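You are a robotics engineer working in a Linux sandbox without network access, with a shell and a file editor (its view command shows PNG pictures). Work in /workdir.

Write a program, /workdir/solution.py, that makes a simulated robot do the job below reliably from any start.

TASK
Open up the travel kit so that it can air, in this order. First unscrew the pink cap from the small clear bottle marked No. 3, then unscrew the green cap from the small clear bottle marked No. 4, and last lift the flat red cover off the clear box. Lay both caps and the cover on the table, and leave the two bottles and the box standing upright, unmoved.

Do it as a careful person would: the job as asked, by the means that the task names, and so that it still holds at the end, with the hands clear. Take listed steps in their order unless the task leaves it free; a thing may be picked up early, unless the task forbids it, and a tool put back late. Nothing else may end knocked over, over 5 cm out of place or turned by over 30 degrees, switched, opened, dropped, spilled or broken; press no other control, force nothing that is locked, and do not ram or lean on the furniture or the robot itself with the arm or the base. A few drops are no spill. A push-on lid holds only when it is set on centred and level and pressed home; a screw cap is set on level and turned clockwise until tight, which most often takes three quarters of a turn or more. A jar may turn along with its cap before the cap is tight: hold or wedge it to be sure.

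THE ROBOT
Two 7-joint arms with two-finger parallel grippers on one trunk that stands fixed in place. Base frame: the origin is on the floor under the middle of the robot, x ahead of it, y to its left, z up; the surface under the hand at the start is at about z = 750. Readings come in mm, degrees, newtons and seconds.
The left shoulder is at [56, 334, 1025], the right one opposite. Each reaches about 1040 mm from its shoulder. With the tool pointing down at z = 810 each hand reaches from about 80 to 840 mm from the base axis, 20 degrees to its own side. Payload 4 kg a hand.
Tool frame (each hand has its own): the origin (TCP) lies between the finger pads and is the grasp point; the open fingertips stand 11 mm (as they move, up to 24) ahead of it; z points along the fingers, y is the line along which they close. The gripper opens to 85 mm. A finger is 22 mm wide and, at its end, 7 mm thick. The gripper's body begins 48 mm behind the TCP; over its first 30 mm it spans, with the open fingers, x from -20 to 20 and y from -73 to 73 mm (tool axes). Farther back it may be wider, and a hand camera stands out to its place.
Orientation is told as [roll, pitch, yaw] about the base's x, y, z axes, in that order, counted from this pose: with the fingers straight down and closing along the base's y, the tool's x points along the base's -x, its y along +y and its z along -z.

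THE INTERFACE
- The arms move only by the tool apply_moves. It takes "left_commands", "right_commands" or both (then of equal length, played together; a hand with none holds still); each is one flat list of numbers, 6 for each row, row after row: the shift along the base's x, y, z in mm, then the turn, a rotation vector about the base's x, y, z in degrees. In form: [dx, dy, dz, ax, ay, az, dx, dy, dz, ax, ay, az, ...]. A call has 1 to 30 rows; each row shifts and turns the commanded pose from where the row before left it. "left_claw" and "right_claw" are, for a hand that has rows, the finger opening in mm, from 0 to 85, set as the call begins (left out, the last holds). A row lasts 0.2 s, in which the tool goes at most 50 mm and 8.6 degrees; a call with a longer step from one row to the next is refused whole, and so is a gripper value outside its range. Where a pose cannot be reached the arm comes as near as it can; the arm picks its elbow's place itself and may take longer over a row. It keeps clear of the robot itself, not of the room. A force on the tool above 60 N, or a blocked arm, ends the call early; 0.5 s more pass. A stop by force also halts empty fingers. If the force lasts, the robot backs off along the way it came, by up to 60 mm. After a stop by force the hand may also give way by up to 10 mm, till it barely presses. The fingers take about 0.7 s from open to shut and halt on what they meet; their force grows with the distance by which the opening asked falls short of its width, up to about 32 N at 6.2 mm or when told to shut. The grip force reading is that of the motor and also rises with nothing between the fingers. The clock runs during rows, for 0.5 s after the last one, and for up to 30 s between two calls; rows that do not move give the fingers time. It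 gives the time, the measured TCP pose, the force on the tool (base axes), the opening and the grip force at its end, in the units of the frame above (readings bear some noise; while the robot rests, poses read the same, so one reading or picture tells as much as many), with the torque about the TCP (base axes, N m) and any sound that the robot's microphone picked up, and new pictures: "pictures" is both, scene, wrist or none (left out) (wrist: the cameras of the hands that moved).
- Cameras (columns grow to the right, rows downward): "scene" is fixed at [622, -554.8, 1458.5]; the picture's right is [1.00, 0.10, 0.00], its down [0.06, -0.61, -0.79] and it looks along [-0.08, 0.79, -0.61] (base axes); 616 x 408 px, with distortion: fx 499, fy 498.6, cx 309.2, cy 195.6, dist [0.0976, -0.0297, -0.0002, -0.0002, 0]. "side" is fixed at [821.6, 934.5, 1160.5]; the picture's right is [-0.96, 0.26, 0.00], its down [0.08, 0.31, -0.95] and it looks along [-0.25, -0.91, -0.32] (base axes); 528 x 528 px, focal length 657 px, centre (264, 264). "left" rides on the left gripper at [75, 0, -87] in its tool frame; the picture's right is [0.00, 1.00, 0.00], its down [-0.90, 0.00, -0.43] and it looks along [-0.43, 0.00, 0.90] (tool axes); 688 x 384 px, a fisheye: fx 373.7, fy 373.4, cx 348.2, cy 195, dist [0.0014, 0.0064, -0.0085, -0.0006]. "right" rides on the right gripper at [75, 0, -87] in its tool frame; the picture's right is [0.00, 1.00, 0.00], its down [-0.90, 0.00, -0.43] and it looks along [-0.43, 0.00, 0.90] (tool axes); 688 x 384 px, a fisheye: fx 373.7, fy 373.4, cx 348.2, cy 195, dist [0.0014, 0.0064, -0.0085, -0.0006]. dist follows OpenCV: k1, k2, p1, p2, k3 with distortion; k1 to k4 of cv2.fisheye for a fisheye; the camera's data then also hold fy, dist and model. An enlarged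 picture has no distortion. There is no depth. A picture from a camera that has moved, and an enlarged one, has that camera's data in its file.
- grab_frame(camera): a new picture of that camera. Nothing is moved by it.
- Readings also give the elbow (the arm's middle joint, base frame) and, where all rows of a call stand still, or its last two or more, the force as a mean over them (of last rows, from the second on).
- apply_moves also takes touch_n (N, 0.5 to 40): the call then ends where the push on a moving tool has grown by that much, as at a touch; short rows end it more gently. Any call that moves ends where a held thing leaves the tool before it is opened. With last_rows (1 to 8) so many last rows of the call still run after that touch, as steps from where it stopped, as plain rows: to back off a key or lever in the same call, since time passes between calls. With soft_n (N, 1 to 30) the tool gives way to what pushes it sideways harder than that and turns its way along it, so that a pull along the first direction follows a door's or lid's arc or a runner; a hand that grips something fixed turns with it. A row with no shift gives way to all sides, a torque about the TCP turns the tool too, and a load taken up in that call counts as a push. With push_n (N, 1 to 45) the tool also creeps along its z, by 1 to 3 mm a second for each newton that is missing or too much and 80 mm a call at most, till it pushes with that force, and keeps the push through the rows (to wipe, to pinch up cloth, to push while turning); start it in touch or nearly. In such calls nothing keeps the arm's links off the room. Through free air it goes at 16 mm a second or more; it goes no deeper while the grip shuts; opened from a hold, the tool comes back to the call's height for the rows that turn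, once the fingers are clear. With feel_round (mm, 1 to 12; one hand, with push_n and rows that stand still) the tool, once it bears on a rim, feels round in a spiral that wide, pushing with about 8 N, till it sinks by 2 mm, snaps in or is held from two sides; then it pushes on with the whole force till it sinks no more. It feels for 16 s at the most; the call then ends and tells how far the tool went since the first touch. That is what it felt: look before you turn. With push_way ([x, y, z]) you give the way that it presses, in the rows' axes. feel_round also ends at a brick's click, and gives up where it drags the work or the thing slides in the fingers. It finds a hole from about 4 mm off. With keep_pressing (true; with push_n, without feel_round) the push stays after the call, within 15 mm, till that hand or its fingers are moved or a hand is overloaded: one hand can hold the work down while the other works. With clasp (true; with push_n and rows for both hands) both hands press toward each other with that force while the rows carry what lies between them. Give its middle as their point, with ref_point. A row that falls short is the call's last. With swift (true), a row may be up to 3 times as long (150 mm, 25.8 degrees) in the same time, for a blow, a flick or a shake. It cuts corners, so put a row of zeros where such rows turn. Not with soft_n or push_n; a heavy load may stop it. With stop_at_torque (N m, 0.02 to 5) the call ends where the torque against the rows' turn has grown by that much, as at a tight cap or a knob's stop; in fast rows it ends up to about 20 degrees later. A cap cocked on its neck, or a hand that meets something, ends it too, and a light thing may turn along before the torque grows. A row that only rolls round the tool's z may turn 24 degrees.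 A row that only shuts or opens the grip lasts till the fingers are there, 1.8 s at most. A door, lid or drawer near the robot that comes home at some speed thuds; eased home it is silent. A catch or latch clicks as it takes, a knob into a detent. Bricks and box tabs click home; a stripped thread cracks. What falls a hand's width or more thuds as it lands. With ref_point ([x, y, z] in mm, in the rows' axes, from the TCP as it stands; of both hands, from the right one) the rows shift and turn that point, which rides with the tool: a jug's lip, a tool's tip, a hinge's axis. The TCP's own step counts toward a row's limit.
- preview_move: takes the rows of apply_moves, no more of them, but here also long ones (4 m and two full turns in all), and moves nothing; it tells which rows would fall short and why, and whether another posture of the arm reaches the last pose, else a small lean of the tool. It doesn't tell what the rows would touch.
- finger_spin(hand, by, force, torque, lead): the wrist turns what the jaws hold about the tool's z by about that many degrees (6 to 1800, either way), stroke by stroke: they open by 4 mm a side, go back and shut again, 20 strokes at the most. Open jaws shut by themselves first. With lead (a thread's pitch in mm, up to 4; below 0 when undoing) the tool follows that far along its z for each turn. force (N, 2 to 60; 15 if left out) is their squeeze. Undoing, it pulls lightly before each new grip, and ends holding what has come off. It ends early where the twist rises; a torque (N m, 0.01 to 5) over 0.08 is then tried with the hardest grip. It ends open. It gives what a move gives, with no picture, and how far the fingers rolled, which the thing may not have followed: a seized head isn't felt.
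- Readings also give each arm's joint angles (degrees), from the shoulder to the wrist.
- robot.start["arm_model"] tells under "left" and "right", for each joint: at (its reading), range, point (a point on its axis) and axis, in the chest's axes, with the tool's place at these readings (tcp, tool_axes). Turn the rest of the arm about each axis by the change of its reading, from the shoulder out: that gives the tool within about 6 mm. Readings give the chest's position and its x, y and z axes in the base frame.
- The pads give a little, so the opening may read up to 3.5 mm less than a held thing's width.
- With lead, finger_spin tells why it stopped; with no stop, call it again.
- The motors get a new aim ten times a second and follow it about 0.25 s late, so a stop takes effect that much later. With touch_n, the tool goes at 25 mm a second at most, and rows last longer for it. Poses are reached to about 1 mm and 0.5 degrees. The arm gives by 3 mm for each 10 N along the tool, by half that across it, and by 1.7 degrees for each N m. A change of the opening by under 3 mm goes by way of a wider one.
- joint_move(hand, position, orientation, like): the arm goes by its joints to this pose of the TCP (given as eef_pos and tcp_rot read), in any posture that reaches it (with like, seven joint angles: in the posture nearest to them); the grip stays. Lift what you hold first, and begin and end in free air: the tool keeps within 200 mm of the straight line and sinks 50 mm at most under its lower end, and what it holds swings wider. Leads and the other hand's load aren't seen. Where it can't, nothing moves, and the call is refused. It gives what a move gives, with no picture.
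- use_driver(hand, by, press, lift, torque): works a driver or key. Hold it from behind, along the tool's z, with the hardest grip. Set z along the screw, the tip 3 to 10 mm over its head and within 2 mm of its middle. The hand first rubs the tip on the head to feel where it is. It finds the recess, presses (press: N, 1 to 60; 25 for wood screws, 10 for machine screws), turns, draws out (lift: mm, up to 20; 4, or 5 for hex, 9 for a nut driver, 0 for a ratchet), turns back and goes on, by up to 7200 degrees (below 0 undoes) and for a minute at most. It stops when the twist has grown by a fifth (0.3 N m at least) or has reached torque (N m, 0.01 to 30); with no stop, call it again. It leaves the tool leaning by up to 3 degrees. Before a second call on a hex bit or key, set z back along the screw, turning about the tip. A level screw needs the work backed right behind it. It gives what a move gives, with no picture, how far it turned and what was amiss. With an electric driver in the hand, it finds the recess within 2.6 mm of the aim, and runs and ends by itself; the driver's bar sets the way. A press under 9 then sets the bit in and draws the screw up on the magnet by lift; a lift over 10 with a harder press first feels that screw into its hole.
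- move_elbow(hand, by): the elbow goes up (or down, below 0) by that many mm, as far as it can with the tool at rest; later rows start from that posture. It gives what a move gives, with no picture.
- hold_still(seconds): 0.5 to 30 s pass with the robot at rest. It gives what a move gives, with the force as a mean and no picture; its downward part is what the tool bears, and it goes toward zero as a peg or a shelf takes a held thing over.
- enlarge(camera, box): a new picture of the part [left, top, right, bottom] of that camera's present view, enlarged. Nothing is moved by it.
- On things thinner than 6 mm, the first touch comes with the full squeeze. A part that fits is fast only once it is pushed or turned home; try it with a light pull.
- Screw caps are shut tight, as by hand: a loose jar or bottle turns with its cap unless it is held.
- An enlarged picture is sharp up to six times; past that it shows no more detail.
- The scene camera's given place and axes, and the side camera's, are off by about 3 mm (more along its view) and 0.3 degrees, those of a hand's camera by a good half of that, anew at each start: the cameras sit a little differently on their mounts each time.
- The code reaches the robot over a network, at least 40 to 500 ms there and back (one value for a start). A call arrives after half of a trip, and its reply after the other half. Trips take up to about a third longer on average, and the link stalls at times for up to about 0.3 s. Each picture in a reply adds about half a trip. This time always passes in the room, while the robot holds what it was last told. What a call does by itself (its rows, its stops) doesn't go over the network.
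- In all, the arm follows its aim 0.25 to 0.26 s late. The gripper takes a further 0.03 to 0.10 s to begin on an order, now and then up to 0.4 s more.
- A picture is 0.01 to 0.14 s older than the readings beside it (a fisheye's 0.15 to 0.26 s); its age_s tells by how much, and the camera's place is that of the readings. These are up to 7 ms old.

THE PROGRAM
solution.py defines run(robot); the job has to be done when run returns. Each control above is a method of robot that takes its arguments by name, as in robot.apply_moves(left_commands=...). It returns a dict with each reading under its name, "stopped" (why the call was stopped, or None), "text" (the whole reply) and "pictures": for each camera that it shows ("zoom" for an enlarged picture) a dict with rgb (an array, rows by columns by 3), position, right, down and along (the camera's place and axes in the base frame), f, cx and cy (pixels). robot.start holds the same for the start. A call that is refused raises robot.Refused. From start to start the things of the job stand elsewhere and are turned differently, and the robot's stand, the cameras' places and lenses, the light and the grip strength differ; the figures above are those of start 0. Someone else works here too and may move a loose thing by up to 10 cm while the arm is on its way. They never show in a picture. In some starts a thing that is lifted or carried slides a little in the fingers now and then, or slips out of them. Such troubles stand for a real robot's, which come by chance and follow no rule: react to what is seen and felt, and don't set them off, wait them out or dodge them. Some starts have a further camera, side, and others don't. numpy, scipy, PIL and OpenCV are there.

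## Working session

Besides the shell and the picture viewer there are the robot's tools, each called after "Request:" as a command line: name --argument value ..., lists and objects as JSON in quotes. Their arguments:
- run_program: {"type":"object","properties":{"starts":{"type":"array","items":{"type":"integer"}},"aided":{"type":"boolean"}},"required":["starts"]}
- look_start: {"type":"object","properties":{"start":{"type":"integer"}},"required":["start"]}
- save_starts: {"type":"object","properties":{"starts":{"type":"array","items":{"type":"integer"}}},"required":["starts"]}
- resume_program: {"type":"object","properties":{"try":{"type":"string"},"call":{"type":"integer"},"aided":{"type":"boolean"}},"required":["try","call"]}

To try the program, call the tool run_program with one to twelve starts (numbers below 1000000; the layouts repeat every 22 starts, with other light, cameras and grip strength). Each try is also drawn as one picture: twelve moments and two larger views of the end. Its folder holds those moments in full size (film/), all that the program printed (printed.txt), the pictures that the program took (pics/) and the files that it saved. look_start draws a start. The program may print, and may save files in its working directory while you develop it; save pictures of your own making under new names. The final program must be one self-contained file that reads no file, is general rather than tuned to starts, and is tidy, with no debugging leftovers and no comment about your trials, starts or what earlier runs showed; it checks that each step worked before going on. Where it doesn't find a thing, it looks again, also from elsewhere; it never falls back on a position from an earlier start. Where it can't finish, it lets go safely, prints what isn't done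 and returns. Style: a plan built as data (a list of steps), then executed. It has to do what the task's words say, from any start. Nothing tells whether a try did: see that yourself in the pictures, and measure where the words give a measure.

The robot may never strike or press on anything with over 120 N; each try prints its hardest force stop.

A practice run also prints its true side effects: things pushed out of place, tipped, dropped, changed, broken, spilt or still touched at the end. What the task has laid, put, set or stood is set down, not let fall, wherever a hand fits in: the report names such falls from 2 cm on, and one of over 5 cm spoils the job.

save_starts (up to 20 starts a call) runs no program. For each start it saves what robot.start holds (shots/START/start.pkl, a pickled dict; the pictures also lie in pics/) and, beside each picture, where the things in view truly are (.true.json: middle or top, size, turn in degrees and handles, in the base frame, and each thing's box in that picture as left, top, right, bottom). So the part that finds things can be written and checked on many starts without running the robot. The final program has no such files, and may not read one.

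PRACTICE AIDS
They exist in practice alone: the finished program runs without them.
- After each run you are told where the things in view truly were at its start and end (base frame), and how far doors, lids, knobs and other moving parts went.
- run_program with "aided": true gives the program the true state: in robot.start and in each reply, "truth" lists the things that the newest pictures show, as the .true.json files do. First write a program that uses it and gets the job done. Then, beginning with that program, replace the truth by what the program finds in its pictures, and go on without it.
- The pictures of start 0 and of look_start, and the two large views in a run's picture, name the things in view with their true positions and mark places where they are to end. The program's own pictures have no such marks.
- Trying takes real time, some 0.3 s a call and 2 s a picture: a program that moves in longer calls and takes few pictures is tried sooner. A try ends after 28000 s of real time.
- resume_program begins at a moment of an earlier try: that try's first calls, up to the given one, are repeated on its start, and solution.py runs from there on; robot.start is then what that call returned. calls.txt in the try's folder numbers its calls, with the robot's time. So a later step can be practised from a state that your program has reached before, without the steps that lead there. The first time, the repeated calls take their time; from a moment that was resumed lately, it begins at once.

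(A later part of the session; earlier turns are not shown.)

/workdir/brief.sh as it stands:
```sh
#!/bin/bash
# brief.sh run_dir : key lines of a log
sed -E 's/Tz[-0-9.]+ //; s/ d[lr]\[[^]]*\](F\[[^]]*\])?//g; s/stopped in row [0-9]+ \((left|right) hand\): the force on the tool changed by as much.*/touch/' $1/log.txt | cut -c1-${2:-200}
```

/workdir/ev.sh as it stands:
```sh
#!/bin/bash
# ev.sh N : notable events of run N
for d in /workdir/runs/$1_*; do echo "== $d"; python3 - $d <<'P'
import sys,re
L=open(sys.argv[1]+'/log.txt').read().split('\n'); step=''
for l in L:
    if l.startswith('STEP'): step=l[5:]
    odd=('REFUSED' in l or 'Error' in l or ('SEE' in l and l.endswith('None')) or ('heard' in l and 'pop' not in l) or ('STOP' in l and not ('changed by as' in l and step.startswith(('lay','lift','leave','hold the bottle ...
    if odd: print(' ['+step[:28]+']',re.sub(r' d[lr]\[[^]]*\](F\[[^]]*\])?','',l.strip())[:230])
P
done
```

Request:
run_program --starts '[2,3,4,5,6,7,8,17]' --aided true

```text
start 2: the program ran to its end; ended at 312 s after 183 calls; force stops 0; side effects: none; picture: runs/016_start2/film.png
truly, at the start (base frame, mm): travel bottle middle [790.0, 159.0, 790.0], turned -90.0 degrees; travel bottle middle [730.0, -311.0, 790.0], turned -90.0 degrees; travel box middle [470.0, -91.0, 780.0], turned 0.0 degrees; lid middle [470.0, -91.0, 809.0], turned 0.0 degrees; travel bottle cap middle [730.0, -311.0, 823.0], turned -90.0 degrees
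truly, at the end (base frame, mm): travel bottle middle [792.0, 159.0, 790.0], turned -88.0 degrees; travel bottle middle [729.0, -310.0, 790.0], turned -90.0 degrees; travel box middle [470.0, -91.0, 780.0], turned 0.0 degrees; travel bottle cap middle [620.0, -288.0, 761.0], turned -74.0 degrees; lid middle [587.0, -248.0, 773.0], turned -1.0 degrees; microfibre cloth middle [743.0, -542.0, 753.0], its own corners [[654.0, -460.0, 753.0], [660.0, -626.0, 753.0], [827.0, -622.0, 753.0], [821.0, -456.0, 753.0]], 100% lying open; travel bottle cap middle [740.0, 97.0, 761.0], turned -94.0 degrees; lens case cap middle [915.0, -475.0, 783.0], turned -90.0 degrees; lens case middle [915.0, -475.0, 768.0], turned -90.0 degrees
truly, parts that move: lens solution bottle flip lid turns from 0 (shut) to 150 (open) degrees: -0 at the start, -0 to -0 on the way, -0 at the end
Both caps and the cover lie on the table.

start 3: the program ran to its end; ended at 329 s after 183 calls; force stops 0; side effects: none; picture: runs/016_start3/film.png
truly, at the start (base frame, mm): travel bottle middle [790.0, 242.0, 790.0], turned -90.0 degrees; travel bottle middle [730.0, -228.0, 790.0], turned -90.0 degrees; travel box middle [470.0, -8.0, 780.0], turned 0.0 degrees; travel bottle cap middle [730.0, -228.0, 823.0], turned -90.0 degrees; lid middle [470.0, -8.0, 809.0], turned 0.0 degrees
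truly, at the end (base frame, mm): travel bottle middle [789.0, 241.0, 790.0], turned -90.0 degrees; travel bottle middle [730.0, -227.0, 790.0], turned -90.0 degrees; travel box middle [471.0, -8.0, 780.0], turned 0.0 degrees; travel bottle cap middle [615.0, -212.0, 761.0], turned -81.0 degrees; lid middle [570.0, -188.0, 770.0], turned 0.0 degrees; travel bottle cap middle [744.0, 172.0, 761.0], turned -94.0 degrees; microfibre cloth middle [743.0, -592.0, 753.0], its own corners [[654.0, -510.0, 753.0], [660.0, -676.0, 753.0], [827.0, -672.0, 753.0], [821.0, -506.0, 753.0]], 100% lying open; lens case cap middle [915.0, -525.0, 783.0], turned -90.0 degrees; lens case middle [915.0, -525.0, 768.0], turned -90.0 degrees
truly, parts that move: lens solution bottle flip lid turns from 0 (shut) to 150 (open) degrees: -0 at the start, -0 to -0 on the way, -0 at the end
Both caps and the cover lie on the table.

start 4: the program ran to its end; ended at 398 s after 195 calls; force stops 0; side effects: none; picture: runs/016_start4/film.png
truly, at the start (base frame, mm): travel bottle middle [790.0, 355.0, 790.0], turned -90.0 degrees; travel bottle middle [730.0, -115.0, 790.0], turned -90.0 degrees; travel box middle [470.0, 105.0, 780.0], turned 0.0 degrees; lid middle [470.0, 105.0, 809.0], turned 0.0 degrees; travel bottle cap middle [790.0, 355.0, 823.0], turned -90.0 degrees; travel bottle cap middle [730.0, -115.0, 823.0], turned -90.0 degrees
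truly, at the end (base frame, mm): travel bottle middle [787.0, 355.0, 790.0], turned -104.0 degrees; travel bottle middle [732.0, -116.0, 790.0], turned -92.0 degrees; travel box middle [470.0, 105.0, 780.0], turned 0.0 degrees; travel bottle cap middle [732.0, 268.0, 761.0], turned -93.0 degrees; lid middle [491.0, 259.0, 768.0], turned 0.0 degrees; microfibre cloth middle [743.0, -492.0, 753.0], its own corners [[654.0, -410.0, 753.0], [660.0, -576.0, 753.0], [827.0, -572.0, 753.0], [821.0, -406.0, 753.0]], 100% lying open; travel bottle cap middle [621.0, -82.0, 761.0], turned -81.0 degrees; lens case cap middle [915.0, -425.0, 783.0], turned -90.0 degrees
truly, parts that move: lens solution bottle flip lid turns from 0 (shut) to 150 (open) degrees: -0 at the start, -0 to -0 on the way, -0 at the end
Both caps and the cover lie on the table.

start 5: the program ran to its end; ended at 376 s after 189 calls; force stops 0; side effects: none; picture: runs/016_start5/film.png
truly, at the start (base frame, mm): travel bottle middle [790.0, 263.0, 790.0], turned -90.0 degrees; travel bottle middle [730.0, -207.0, 790.0], turned -90.0 degrees; travel box middle [470.0, 13.0, 780.0], turned 0.0 degrees; lid middle [470.0, 13.0, 809.0], turned 0.0 degrees; travel bottle cap middle [730.0, -207.0, 823.0], turned -90.0 degrees
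truly, at the end (base frame, mm): travel bottle middle [788.0, 262.0, 790.0], turned -90.0 degrees; travel bottle middle [730.0, -207.0, 790.0], turned -91.0 degrees; travel box middle [471.0, 11.0, 780.0], turned 1.0 degrees; travel bottle cap middle [616.0, -193.0, 761.0], turned -78.0 degrees; travel bottle cap middle [740.0, 194.0, 761.0], turned -64.0 degrees; lid middle [490.0, 166.0, 768.0], turned 0.0 degrees; microfibre cloth middle [743.0, -492.0, 753.0], its own corners [[654.0, -410.0, 753.0], [660.0, -576.0, 753.0], [827.0, -572.0, 753.0], [821.0, -406.0, 753.0]], 100% lying open; lens case cap middle [915.0, -425.0, 783.0], turned -90.0 degrees
truly, parts that move: lens solution bottle flip lid turns from 0 (shut) to 150 (open) degrees: -0 at the start, -0 to -0 on the way, -0 at the end
Both caps and the cover lie on the table.

start 6: the program ran to its end; ended at 339 s after 203 calls; force stops 0; side effects: none; picture: runs/016_start6/film.png
truly, at the start (base frame, mm): travel bottle middle [790.0, 363.0, 790.0], turned -90.0 degrees; travel bottle middle [730.0, -107.0, 790.0], turned -90.0 degrees; travel box middle [470.0, 113.0, 780.0], turned 0.0 degrees; lid middle [470.0, 113.0, 809.0], turned 0.0 degrees; travel bottle cap middle [730.0, -107.0, 823.0], turned -90.0 degrees
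truly, at the end (base frame, mm): travel bottle middle [788.0, 362.0, 790.0], turned -92.0 degrees; travel bottle middle [730.0, -107.0, 790.0], turned -91.0 degrees; travel box middle [471.0, 114.0, 780.0], turned 0.0 degrees; travel bottle cap middle [733.0, 281.0, 761.0], turned -87.0 degrees; lid middle [492.0, 269.0, 768.0], turned 0.0 degrees; microfibre cloth middle [743.0, -492.0, 753.0], its own corners [[654.0, -410.0, 753.0], [660.0, -576.0, 753.0], [827.0, -572.0, 753.0], [821.0, -406.0, 753.0]], 100% lying open; travel bottle cap middle [619.0, -75.0, 761.0], turned -78.0 degrees; lens case cap middle [915.0, -425.0, 783.0], turned -90.0 degrees
truly, parts that move: lens solution bottle flip lid turns from 0 (shut) to 150 (open) degrees: -0 at the start, -0 to -0 on the way, -0 at the end
Both caps and the cover lie on the table.

start 7: the program ran to its end; ended at 329 s after 184 calls; force stops 0; side effects: none; picture: runs/016_start7/film.png
truly, at the start (base frame, mm): travel bottle middle [813.0, 200.0, 790.0], turned -90.0 degrees; travel bottle middle [753.0, -270.0, 790.0], turned -90.0 degrees; travel box middle [493.0, -50.0, 780.0], turned 0.0 degrees; lid middle [493.0, -50.0, 809.0], turned 0.0 degrees; travel bottle cap middle [753.0, -270.0, 823.0], turned -90.0 degrees
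truly, at the end (base frame, mm): travel bottle middle [815.0, 200.0, 790.0], turned -89.0 degrees; travel bottle middle [753.0, -269.0, 790.0], turned -90.0 degrees; travel box middle [493.0, -50.0, 780.0], turned 0.0 degrees; travel bottle cap middle [639.0, -254.0, 761.0], turned -60.0 degrees; lid middle [611.0, -210.0, 773.0], turned -1.0 degrees; travel bottle cap middle [737.0, 121.0, 763.0], turned -67.0 degrees; microfibre cloth middle [793.0, -592.0, 753.0], its own corners [[704.0, -510.0, 753.0], [710.0, -676.0, 753.0], [877.0, -672.0, 753.0], [871.0, -506.0, 753.0]], 100% lying open
truly, parts that move: lens solution bottle flip lid turns from 0 (shut) to 150 (open) degrees: -0 at the start, -0 to -0 on the way, -0 at the end
Both caps and the cover lie on the table.

start 8: the program ran to its end; ended at 120 s after 62 calls; force stops 0; side effects: spare bottle is still touched; spare bottle/cap is still touched; picture: runs/016_start8/film.png
truly, at the start (base frame, mm): travel bottle middle [807.0, 300.0, 790.0], turned -90.0 degrees; travel bottle middle [747.0, -170.0, 790.0], turned -90.0 degrees; travel box middle [487.0, 50.0, 780.0], turned 0.0 degrees; lid middle [487.0, 50.0, 809.0], turned 0.0 degrees; travel bottle cap middle [807.0, 300.0, 823.0], turned -90.0 degrees; travel bottle cap middle [747.0, -170.0, 823.0], turned -90.0 degrees
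truly, at the end (base frame, mm): travel bottle middle [806.0, 298.0, 790.0], turned -90.0 degrees; travel bottle middle [747.0, -170.0, 790.0], turned -90.0 degrees; travel box middle [487.0, 50.0, 780.0], turned 0.0 degrees; travel bottle cap middle [806.0, 299.0, 826.0], turned -164.0 degrees; lens solution bottle middle [1113.0, 298.0, 828.0], turned 94.0 degrees; lens solution bottle cap middle [1113.0, 298.0, 902.0], turned 94.0 degrees; lens solution bottle flip lid middle [1113.0, 297.0, 913.0], turned to -0.0 degrees (shut 0.0, open 150.0); artificial flower pot middle [1091.0, 394.0, 848.0], turned -90.0 degrees; lid middle [487.0, 50.0, 809.0], turned 0.0 degrees
truly, parts that move: lens solution bottle flip lid turns from 0 (shut) to 150 (open) degrees: -0 at the start, -0 to -0 on the way, -0 at the end
Stopped: the right hand fell short: out of reach. Not done: unscrew the pink cap; lay the pink cap on the table; leave the bottle of the pink cap standing; hold the bottle with the green cap; reach for the green cap; unscrew the green cap; lay the green cap on the table; leave the bottle of the green cap standing; hold the box; lift the cover off; lay the cover on the table; leave the box standing

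start 17: the program ran to its end; ended at 286 s after 165 calls; force stops 0; side effects: spare bottle is still touched; picture: runs/016_start17/film.png
truly, at the start (base frame, mm): travel bottle middle [840.0, 121.0, 790.0], turned -90.0 degrees; travel bottle middle [780.0, -349.0, 790.0], turned -90.0 degrees; travel box middle [520.0, -129.0, 780.0], turned 0.0 degrees; lid middle [520.0, -129.0, 809.0], turned 0.0 degrees; travel bottle cap middle [780.0, -349.0, 823.0], turned -90.0 degrees
truly, at the end (base frame, mm): travel bottle middle [839.0, 120.0, 790.0], turned -88.0 degrees; travel bottle middle [779.0, -344.0, 790.0], turned -88.0 degrees; travel box middle [520.0, -129.0, 780.0], turned 0.0 degrees; travel bottle cap middle [779.0, -344.0, 827.0], turned -114.0 degrees; microfibre cloth middle [793.0, -542.0, 753.0], its own corners [[704.0, -460.0, 753.0], [710.0, -626.0, 753.0], [877.0, -622.0, 753.0], [871.0, -456.0, 753.0]], 100% lying open; lens case cap middle [965.0, -475.0, 783.0], turned -90.0 degrees; lens case middle [965.0, -475.0, 768.0], turned -90.0 degrees; waste beaker middle [1000.0, -575.0, 797.0], turned -90.0 degrees; lid middle [520.0, -129.0, 809.0], turned 0.0 degrees; small funnel middle [1070.0, -485.0, 778.0], turned -90.0 degrees; travel bottle middle [1141.0, -406.0, 790.0], turned -115.0 degrees; travel bottle cap middle [1141.0, -406.0, 823.0], turned -115.0 degrees; travel bottle middle [1146.0, -487.0, 790.0], turned -128.0 degrees; travel bottle cap middle [1146.0, -487.0, 823.0], turned -128.0 degrees; kitchen scale middle [815.0, -755.0, 759.0], turned -90.0 degrees; travel bottle cap middle [784.0, 61.0, 761.0], turned -78.0 degrees
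truly, parts that move: lens solution bottle flip lid turns from 0 (shut) to 150 (open) degrees: -0 at the start, -0 to -0 on the way, -0 at the end; kitchen scale tare button slides from 0 (shut) to 2 (open) mm: -0 at the start, -0 to -0 on the way, -0 at the end
Stopped: the left hand fell short: out of reach. Not done: unscrew the green cap; lay the green cap on the table; leave the bottle of the green cap standing; hold the box; lift the cover off; lay the cover on the table; leave the box standing
```

```bash
cd /workdir; ./ev.sh 016
```

```text
== /workdir/runs/016_start17
 [hold the bottle with the pin] STATION left -72 shift [0. 0.] (8, 52)
 [hold the bottle with the gre] STATION right 48 shift [0. 0.] (-56, -32)
 [unscrew the green cap] 162 t281.2 l n9 {'touch_n': 4} [769, -337, 836] [0, 59, 147] F[-0.2, -0.2, 0.4] Tz-0.02 w26.3/32.5 q[48, 81, 7, 26, 29, 18, -42]  STOP stopped in row 9 (left hand): the force on the tool changed by as much as was asked; the comman
 [unscrew the green cap] PRINT Stopped: the left hand fell short: out of reach. Not done: unscrew the green cap; lay the green cap on the table; leave the bottle of the green cap standing; hold the box; lift the cover off; lay the cover on the table; leav
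== /workdir/runs/016_start2
 [hold the bottle with the pin] STATION left -69 shift [0. 0.] (12, 54)
 [hold the bottle with the gre] STATION right 57 shift [0. 0.] (-66, -24)
== /workdir/runs/016_start3
 [hold the bottle with the pin] STATION left -63 shift [0. 0.] (18, 60)
 [hold the bottle with the gre] STATION right 63 shift [0. 0.] (-60, -18)
== /workdir/runs/016_start4
 [hold the bottle with the pin] STATION left -54 shift [-15. -14.] (26, 60)
 [hold the bottle with the gre] STATION right 69 shift [0. 0.] (-54, -12)
== /workdir/runs/016_start5
 [hold the bottle with the pin] STATION left -63 shift [0. 0.] (18, 60)
 [hold the bottle with the gre] STATION right 63 shift [0. 0.] (-60, -18)
== /workdir/runs/016_start6
 [hold the bottle with the pin] STATION left -51 shift [-15. -14.] (30, 58)
 [hold the bottle with the gre] STATION right 69 shift [0. 0.] (-54, -12)
== /workdir/runs/016_start7
 [hold the bottle with the pin] STATION left -66 shift [0. 0.] (14, 58)
 [lay the pink cap on the tabl] 71 t124.3 r n21 {'touch_n': 2.0} [752, 128, 786] [0, 60, -147] F[0.5, -0.2, 0.4] Tz0.01 w0.0/33.4 q[38, 65, 9, 79, 6, -25, -14]  STOP stopped in row 1 (right hand): the held thing left the tool; the commanded pose is now the measu
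 [hold the bottle with the gre] STATION right 60 shift [0. 0.] (-64, -20)
 [unscrew the green cap] 130 t222.8 l n9 {'touch_n': 4} [741, -265, 846] [0, 60, 160] F[-0.4, -0.5, -1.1] Tz-0.01 w26.0/33.7 q[65, 74, 44, 53, -4, 9, -46]  STOP stopped in row 5 (left hand): the force on the tool changed by as much as was asked; the comma
== /workdir/runs/016_start8
 [hold the bottle with the pin] STATION left -60 shift [0. 0.] (22, 58)
 [unscrew the pink cap] 61 t118.6 r n9 {'touch_n': 4} [800, 290, 847] [0, 60, -122] F[0.3, 0.3, -0.4] Tz0.01 w26.0/33.7 q[23, 89, -69, 24, 46, 24, 27]  STOP stopped in row 5 (right hand): the force on the tool changed by as much as was asked; the command
 [unscrew the pink cap] PRINT Stopped: the right hand fell short: out of reach. Not done: unscrew the pink cap; lay the pink cap on the table; leave the bottle of the pink cap standing; hold the bottle with the green cap; reach for the green cap; unscrew
```

```bash
cd /workdir; for s in 8 17; do echo == $s; tail -16 runs/016_start$s/log.txt | sed -E 's/Tz[-0-9.]+ //; s/stopped in row.*/touch/' | cut -c1-210; done; echo == 7; ./brief.sh runs/016_start7 260 | sed -n '/STEP lay the pink/,/STEP hold/p';  ./brief.sh runs/016_start7 260 | grep -B8 "STEP lay the pink"; grep -A4 -B6 "^  130 " runs/016_start7/log.txt | sed -E 's/Tz[-0-9.]+ //; s/stopped in row.*/touch/'| cut -c1-210
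```

```text
== 8
  49 t93.7 r n5  [796, 295, 836] [-1, 60, -158] F[-0.4, 0.9, -0.8] w38.1/33.7 q[51, 81, 21, 27, 27, 21, -57]  dl[0.1, -0.4, 0.7]F[0.1, 0.5, -0.4] dr[0.4, 0.9, -0.7] 
  50 t95.2 r n1 {'claw': 0} [796, 295, 837] [-1, 60, -158] F[0.1, -0.6, 0.0] w26.4/33.7 q[51, 81, 21, 27, 28, 21, -57]  dl[0.3, -0.7, 0.7]F[0.1, 0.3, 0.0] dr[0.5, 0.8, -0.3] 
  51 t97.7 r n5  [800, 289, 837] [0, 60, -122] F[1.0, 1.0, 1.4] w26.4/33.7 q[23, 89, -67, 25, 44, 23, 28]  dl[0.0, -1.4, 0.5]F[-1.2, -1.5, 0.8] dr[-0.0, 0.7, -0.3] 
  52 t99.0 r n1 {'claw': 38} [800, 289, 836] [0, 60, -122] F[0.3, -0.5, -0.2] w38.1/33.7 q[23, 89, -67, 25, 43, 23, 28]  dl[0.3, -0.7, 0.7]F[-0.7, 0.0, 0.7] dr[-0.0, 0.1, -1.4] 
  53 t101.7 r n5  [796, 295, 836] [0, 60, -158] F[-0.5, 0.1, 0.4] w38.1/33.7 q[50, 81, 19, 26, 29, 22, -57]  dl[0.1, -0.5, 0.7]F[-0.6, -0.6, -0.5] dr[0.6, 0.3, -1.0] 
  54 t103.0 r n1 {'claw': 0} [796, 295, 836] [0, 60, -158] F[1.1, 0.7, -0.2] w25.7/33.7 q[50, 81, 19, 26, 29, 22, -57]  dl[0.3, -0.9, 0.7]F[0.2, -0.1, 0.4] dr[0.5, 0.4, -1.0] 
  55 t105.5 r n5  [800, 289, 836] [0, 60, -122] F[0.7, 0.4, -0.5] w25.7/33.7 q[23, 89, -68, 25, 45, 23, 28]  dl[0.1, -1.0, 0.7]F[0.2, -1.0, -0.5] dr[-0.0, 0.4, -1.2] 
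      TRUTH bottle cap [807, 299, 826] y160.0 t0
  56 t106.8 r n1 {'claw': 38} [800, 289, 836] [0, 60, -122] F[0.4, -0.1, 0.1] w37.9/33.7 q[23, 89, -68, 25, 45, 23, 27]  dl[0.3, -0.7, 0.7]F[0.4, 0.5, -0.1] dr[-0.2, 0.3, -1.3] 
  57 t110.1 r n5  [794, 295, 835] [0, 60, -158] F[0.6, -0.2, -0.7] w37.9/33.7 q[51, 81, 21, 27, 28, 21, -58]  dl[0.3, -0.9, 0.7]F[-0.3, 0.2, -0.3] dr[-1.4, 1.0, -1.8] 
  58 t111.5 r n1 {'claw': 0} [794, 295, 835] [0, 60, -158] F[0.0, -0.8, -0.5] w26.6/33.7 q[51, 81, 21, 27, 28, 21, -57]  dl[0.2, -0.4, 0.7]F[1.0, 2.1, 0.3] dr[-1.2, 0.5, -2.0] 
  59 t114.7 r n8  [799, 289, 835] [0, 60, -122] F[1.6, -2.6, -0.4] w26.6/33.7 q[23, 89, -68, 25, 47, 23, 25]  dl[0.1, -0.2, 0.8]F[-0.1, 1.4, 0.5] dr[-0.9, 0.3, -1.9] 
  60 t116.8 r n6  [801, 290, 846] [0, 60, -122] F[1.7, -0.4, 3.3] w26.0/33.7 q[23, 89, -69, 25, 47, 24, 27]  dl[-0.1, -1.3, 0.6]F[-0.9, -0.4, 0.6] dr[0.4, 1.5, 4.1] 
  61 t118.6 r n9 {'touch_n': 4} [800, 290, 847] [0, 60, -122] F[0.3, 0.3, -0.4] w26.0/33.7 q[23, 89, -69, 24, 46, 24, 27]  dl[0.0, 0.0, 0.0]F[-0.5, -1.5, 0.3] dr[0.0, 0.0, 0.0] STOP touch
  62 t119.8 r n1  [800, 290, 846] [0, 60, -122] F[-2.2, -0.4, 7.8] w26.0/33.7 q[23, 89, -68, 25, 46, 23, 26]  dl[0.1, -0.4, -0.5]F[0.8, 1.0, 0.5] dr[-0.1, 0.8, 10.2] 
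PRINT Stopped: the right hand fell short: out of reach. Not done: unscrew the pink cap; lay the pink cap on the table; leave the bottle of the pink cap standing; hold the bottle with the green cap; reach for th
== 17
  155 t267.1 l n6  [770, -341, 837] [0, 60, 148] F[0.8, -2.2, -2.1] w26.0/32.5 q[49, 81, 9, 26, 28, 17, -44]  dl[-0.3, -0.3, -4.3] dr[-0.6, 1.1, 1.1]F[-0.3, 1.9, 2.4] 
      TRUTH bottle cap [780, -347, 828] y-138.0 t1
  156 t268.1 l n1  [771, -342, 836] [0, 60, 148] F[-0.2, -0.4, 0.1] w26.0/32.5 q[49, 81, 9, 25, 28, 17, -43]  dl[0.6, -1.2, 0.1] dr[0.3, 0.1, 0.3]F[1.1, 0.7, 3.4] 
  157 t269.1 l n1 {'claw': 38} [771, -341, 836] [0, 60, 148] F[-0.5, -0.9, 0.3] w38.4/32.5 q[49, 81, 10, 25, 28, 17, -44]  dl[0.5, -0.7, 0.0] dr[-0.2, 0.2, -0.3]F[0.6, -0.7, 2.3] 
  158 t271.1 l n4  [774, -337, 835] [0, 60, 124] F[0.7, 0.6, 0.5] w38.4/32.5 q[30, 87, -54, 23, 39, 19, 18]  dl[-0.2, -0.8, -1.0] dr[-0.3, 0.2, -0.3]F[-0.3, 0.8, 2.7] 
  159 t272.1 l n1 {'claw': 0} [773, -337, 835] [0, 60, 124] F[0.4, 0.0, 0.3] w26.3/32.5 q[30, 87, -54, 23, 39, 19, 18]  dl[-0.5, -0.6, -1.1] dr[-0.2, 0.2, -0.3]F[0.5, -0.1, 2.6] 
  160 t275.3 l n7  [770, -341, 835] [0, 60, 148] F[-0.9, -0.3, -0.2] w26.3/32.5 q[49, 81, 9, 26, 30, 17, -44]  dl[-0.5, -0.6, -0.8] dr[0.0, 0.1, 0.0]F[1.3, -0.2, 2.1] 
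  161 t278.2 l n6  [770, -340, 835] [0, 60, 148] F[-0.6, -1.3, -0.8] w26.3/32.5 q[49, 81, 8, 26, 29, 17, -44]  dl[-0.8, 0.2, -5.8] dr[-0.3, 1.2, -0.4]F[0.9, 1.5, 2.9] 
  162 t281.2 l n9 {'touch_n': 4} [769, -337, 836] [0, 59, 147] F[-0.2, -0.2, 0.4] w26.3/32.5 q[48, 81, 7, 26, 29, 18, -42]  dl[0.0, 0.0, 0.0] dr[0.0, 0.0, 0.0]F[1.0, 1.0, 1.1] STOP touch
      TRUTH bottle [779, -344, 791] y-88.0 t1; bottle cap [780, -344, 827] y-114.0 t1
  163 t282.1 l n1  [769, -341, 835] [0, 60, 148] F[-0.9, 3.3, 0.2] w26.3/32.5 q[49, 81, 9, 26, 29, 17, -45]  dl[-0.1, 1.7, -0.8] dr[1.0, -3.7, -0.3]F[2.5, -2.8, 0.0] 
      TRUTH bottle [780, -348, 790] y-89.0 t1; bottle cap [780, -347, 827] y-114.0 t1
  164 t284.1 l n1 {'claw': 38} [768, -341, 828] [0, 60, 148] F[-0.8, -0.7, 0.6] w38.5/32.5 q[49, 82, 10, 26, 29, 16, -45]  dl[-1.1, 1.3, -7.9] dr[-0.2, -0.3, -0.5]F[-0.1, -1.0, 0.1] 
      TRUTH bottle [778, -345, 790] y-88.0 t1; bottle cap [779, -344, 827] y-114.0 t1
  165 t286.0 l n4  [772, -338, 829] [0, 60, 124] F[-0.4, 0.3, -0.2] w38.5/32.5 q[30, 88, -55, 23, 43, 19, 16]  dl[-1.1, 0.7, -7.4] dr[-0.1, -0.2, -0.4]F[0.3, 0.7, -0.2] 
PRINT Stopped: the left hand fell short: out of reach. Not done: unscrew the green cap; lay the green cap on the table; leave the bottle of the green cap standing; hold the box; lift the cover off; lay the cove
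== 7
STEP lay the pink cap on the table
  70 t123.5 r n13  [753, 129, 787] [0, 60, -147] F[0.0, 0.6, 0.8] w0.0/33.4 q[38, 65, 9, 79, 6, -25, -14]  
      TRUTH bottle cap [736, 121, 763] y-67.0 t90
  71 t124.3 r n21 {'touch_n': 2.0} [752, 128, 786] [0, 60, -147] F[0.5, -0.2, 0.4] w0.0/33.4 q[38, 65, 9, 79, 6, -25, -14]  STOP stopped in row 1 (right hand): the held thing left the tool; the commanded pose is now the measured one
  72 t125.7 r n1 {'claw': 50} [753, 128, 787] [0, 60, -147] F[0.0, -0.3, -0.1] w49.6/33.4 q[38, 65, 9, 79, 6, -25, -14]  
  73 t127.5 r n6  [694, 90, 827] [0, 60, -147] F[-0.2, -0.7, 1.0] w49.6/33.4 q[39, 56, 9, 97, 6, -32, -12]  
  74 t129.1 r n4  [694, 91, 970] [0, 60, -147] F[0.7, 0.1, 0.0] w49.6/33.4 q[37, 39, 6, 95, 9, -15, -12]  
  75 t132.1 r n0 {'hand': 'right'} [620, -330, 1041] [0, 35, 180] F[-0.3, -0.2, 0.6] w49.6/33.4 q[-1, 13, -1, 102, 0, 28, 0]  
STEP leave the bottle of the pink cap standing
  76 t133.3 l n1 {'claw': 75} [811, 208, 786] [-1, 70, 113] F[0.0, -0.7, 0.5] w74.6/49.6 q[-33, 97, -74, 50, 7, 45, 94]  
  77 t135.2 l n6  [779, 280, 814] [-1, 70, 113] F[0.0, 0.5, -0.5] w74.6/49.6 q[-42, 94, -73, 56, 7, 49, 94]  
  78 t136.7 l n4  [778, 280, 970] [0, 70, 114] F[0.3, -0.5, 0.2] w74.6/49.6 q[-42, 79, -75, 58, 3, 52, 83]  
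  79 t141.7 l n0 {'hand': 'left'} [620, 330, 1040] [0, 35, -180] F[0.2, 0.1, 0.2] w74.6/49.6 q[-4, 14, -5, 102, 3, 28, -2]  
STEP hold the bottle with the green cap
      TRUTH bottle [814, 200, 790] y-89.0 t0; bottle cap [814, 201, 827] y-100.0 t0
  65 t111.3 r n6  [801, 197, 836] [0, 60, -166] F[-0.4, 0.8, 0.6] w38.1/33.4 q[59, 76, 46, 51, -7, 9, -46]  
  66 t112.3 r n1 {'claw': 0} [801, 197, 836] [0, 60, -166] F[0.5, 0.0, 0.5] w26.3/33.4 q[59, 77, 46, 51, -7, 9, -46]  
  67 t115.4 r n9  [806, 190, 836] [0, 60, -122] F[0.8, -0.6, 1.1] w26.3/33.4 q[7, 86, -67, 47, 55, 17, 18]  
  68 t117.2 r n6  [806, 190, 842] [0, 60, -122] F[-0.2, -0.3, -0.3] w26.3/33.4 q[7, 85, -67, 47, 54, 17, 18]  
      TRUTH bottle cap [813, 202, 832] y-56.0 t1
  69 t119.7 r n9 {'touch_n': 4} [806, 190, 867] [0, 60, -122] F[0.2, -0.1, -0.3] w26.3/33.4 q[7, 83, -67, 47, 54, 18, 17]  
      TRUTH bottle cap [813, 202, 857] y-56.0 t1
STEP lay the pink cap on the table
  125 t212.1 l n1 {'claw': 38} [741, -265, 836] [0, 60, 160] F[0.6, 0.2, -0.5] w38.2/33.7 q[65, 75, 44, 53, -5, 8, -46]  dl[-0.7, 0.8, -0.8] dr[-0.2, 0.8, -0.9]F[0.1, 0.1, 0.0] 
  126 t214.6 l n6  [748, -259, 836] [0, 60, 116] F[-0.5, -0.3, -0.2] w38.2/33.7 q[12, 86, -69, 47, 58, 18, 17]  dl[-0.1, 0.0, -0.3] dr[-0.2, 0.9, -0.9]F[-0.2, 0.3, 0.4] 
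  127 t215.8 l n1 {'claw': 0} [748, -258, 836] [0, 60, 116] F[0.4, -0.3, 0.2] w26.0/33.7 q[12, 86, -69, 48, 58, 18, 17]  dl[-0.0, 0.4, -0.1] dr[-0.1, 0.7, -0.9]F[0.1, 0.0, 0.5] 
  128 t219.0 l n9  [741, -265, 837] [0, 60, 160] F[-1.1, -0.2, 1.2] w26.0/33.7 q[65, 75, 44, 53, -4, 8, -46]  dl[-0.4, 0.2, -0.1] dr[-0.2, 0.4, -0.9]F[0.8, -0.3, 0.0] 
  129 t221.3 l n6  [742, -265, 843] [0, 60, 160] F[-0.5, 0.3, 1.9] w26.0/33.7 q[65, 75, 44, 53, -4, 9, -46]  dl[-0.3, 0.5, 0.9] dr[-0.2, 0.5, -1.7]F[0.2, -1.1, -3.6] 
      TRUTH bottle [754, -270, 796] y-90.0 t0; bottle cap [753, -270, 832] y-144.0 t0
  130 t222.8 l n9 {'touch_n': 4} [741, -265, 846] [0, 60, 160] F[-0.4, -0.5, -1.1] w26.0/33.7 q[65, 74, 44, 53, -4, 9, -46]  dl[0.0, 0.0, 0.0] dr[0.0, 0.0, 0.0]F[0.7, 0.7, 0.5] STOP touch
      TRUTH bottle [753, -269, 799] y-90.0 t0; bottle cap [753, -269, 836] y-144.0 t0
  131 t223.6 l n1  [742, -266, 842] [0, 60, 160] F[-2.3, 2.2, 4.7] w26.0/33.7 q[65, 75, 44, 52, -4, 9, -46]  dl[-0.1, -0.9, 5.2] dr[0.5, -1.8, -4.2]F[2.5, -2.4, -5.4] 
      TRUTH bottle [754, -271, 795] y-90.0 t0; bottle cap [754, -271, 831] y-144.0 t0
  132 t224.6 l n1 {'claw': 38} [742, -266, 837] [0, 60, 160] F[0.5, 1.1, -0.1] w38.0/33.7 q[65, 75, 44, 52, -4, 8, -46]  dl[0.1, -0.5, 0.5] dr[-0.5, 0.5, -0.6]F[-1.4, 0.0, -0.2] 
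```

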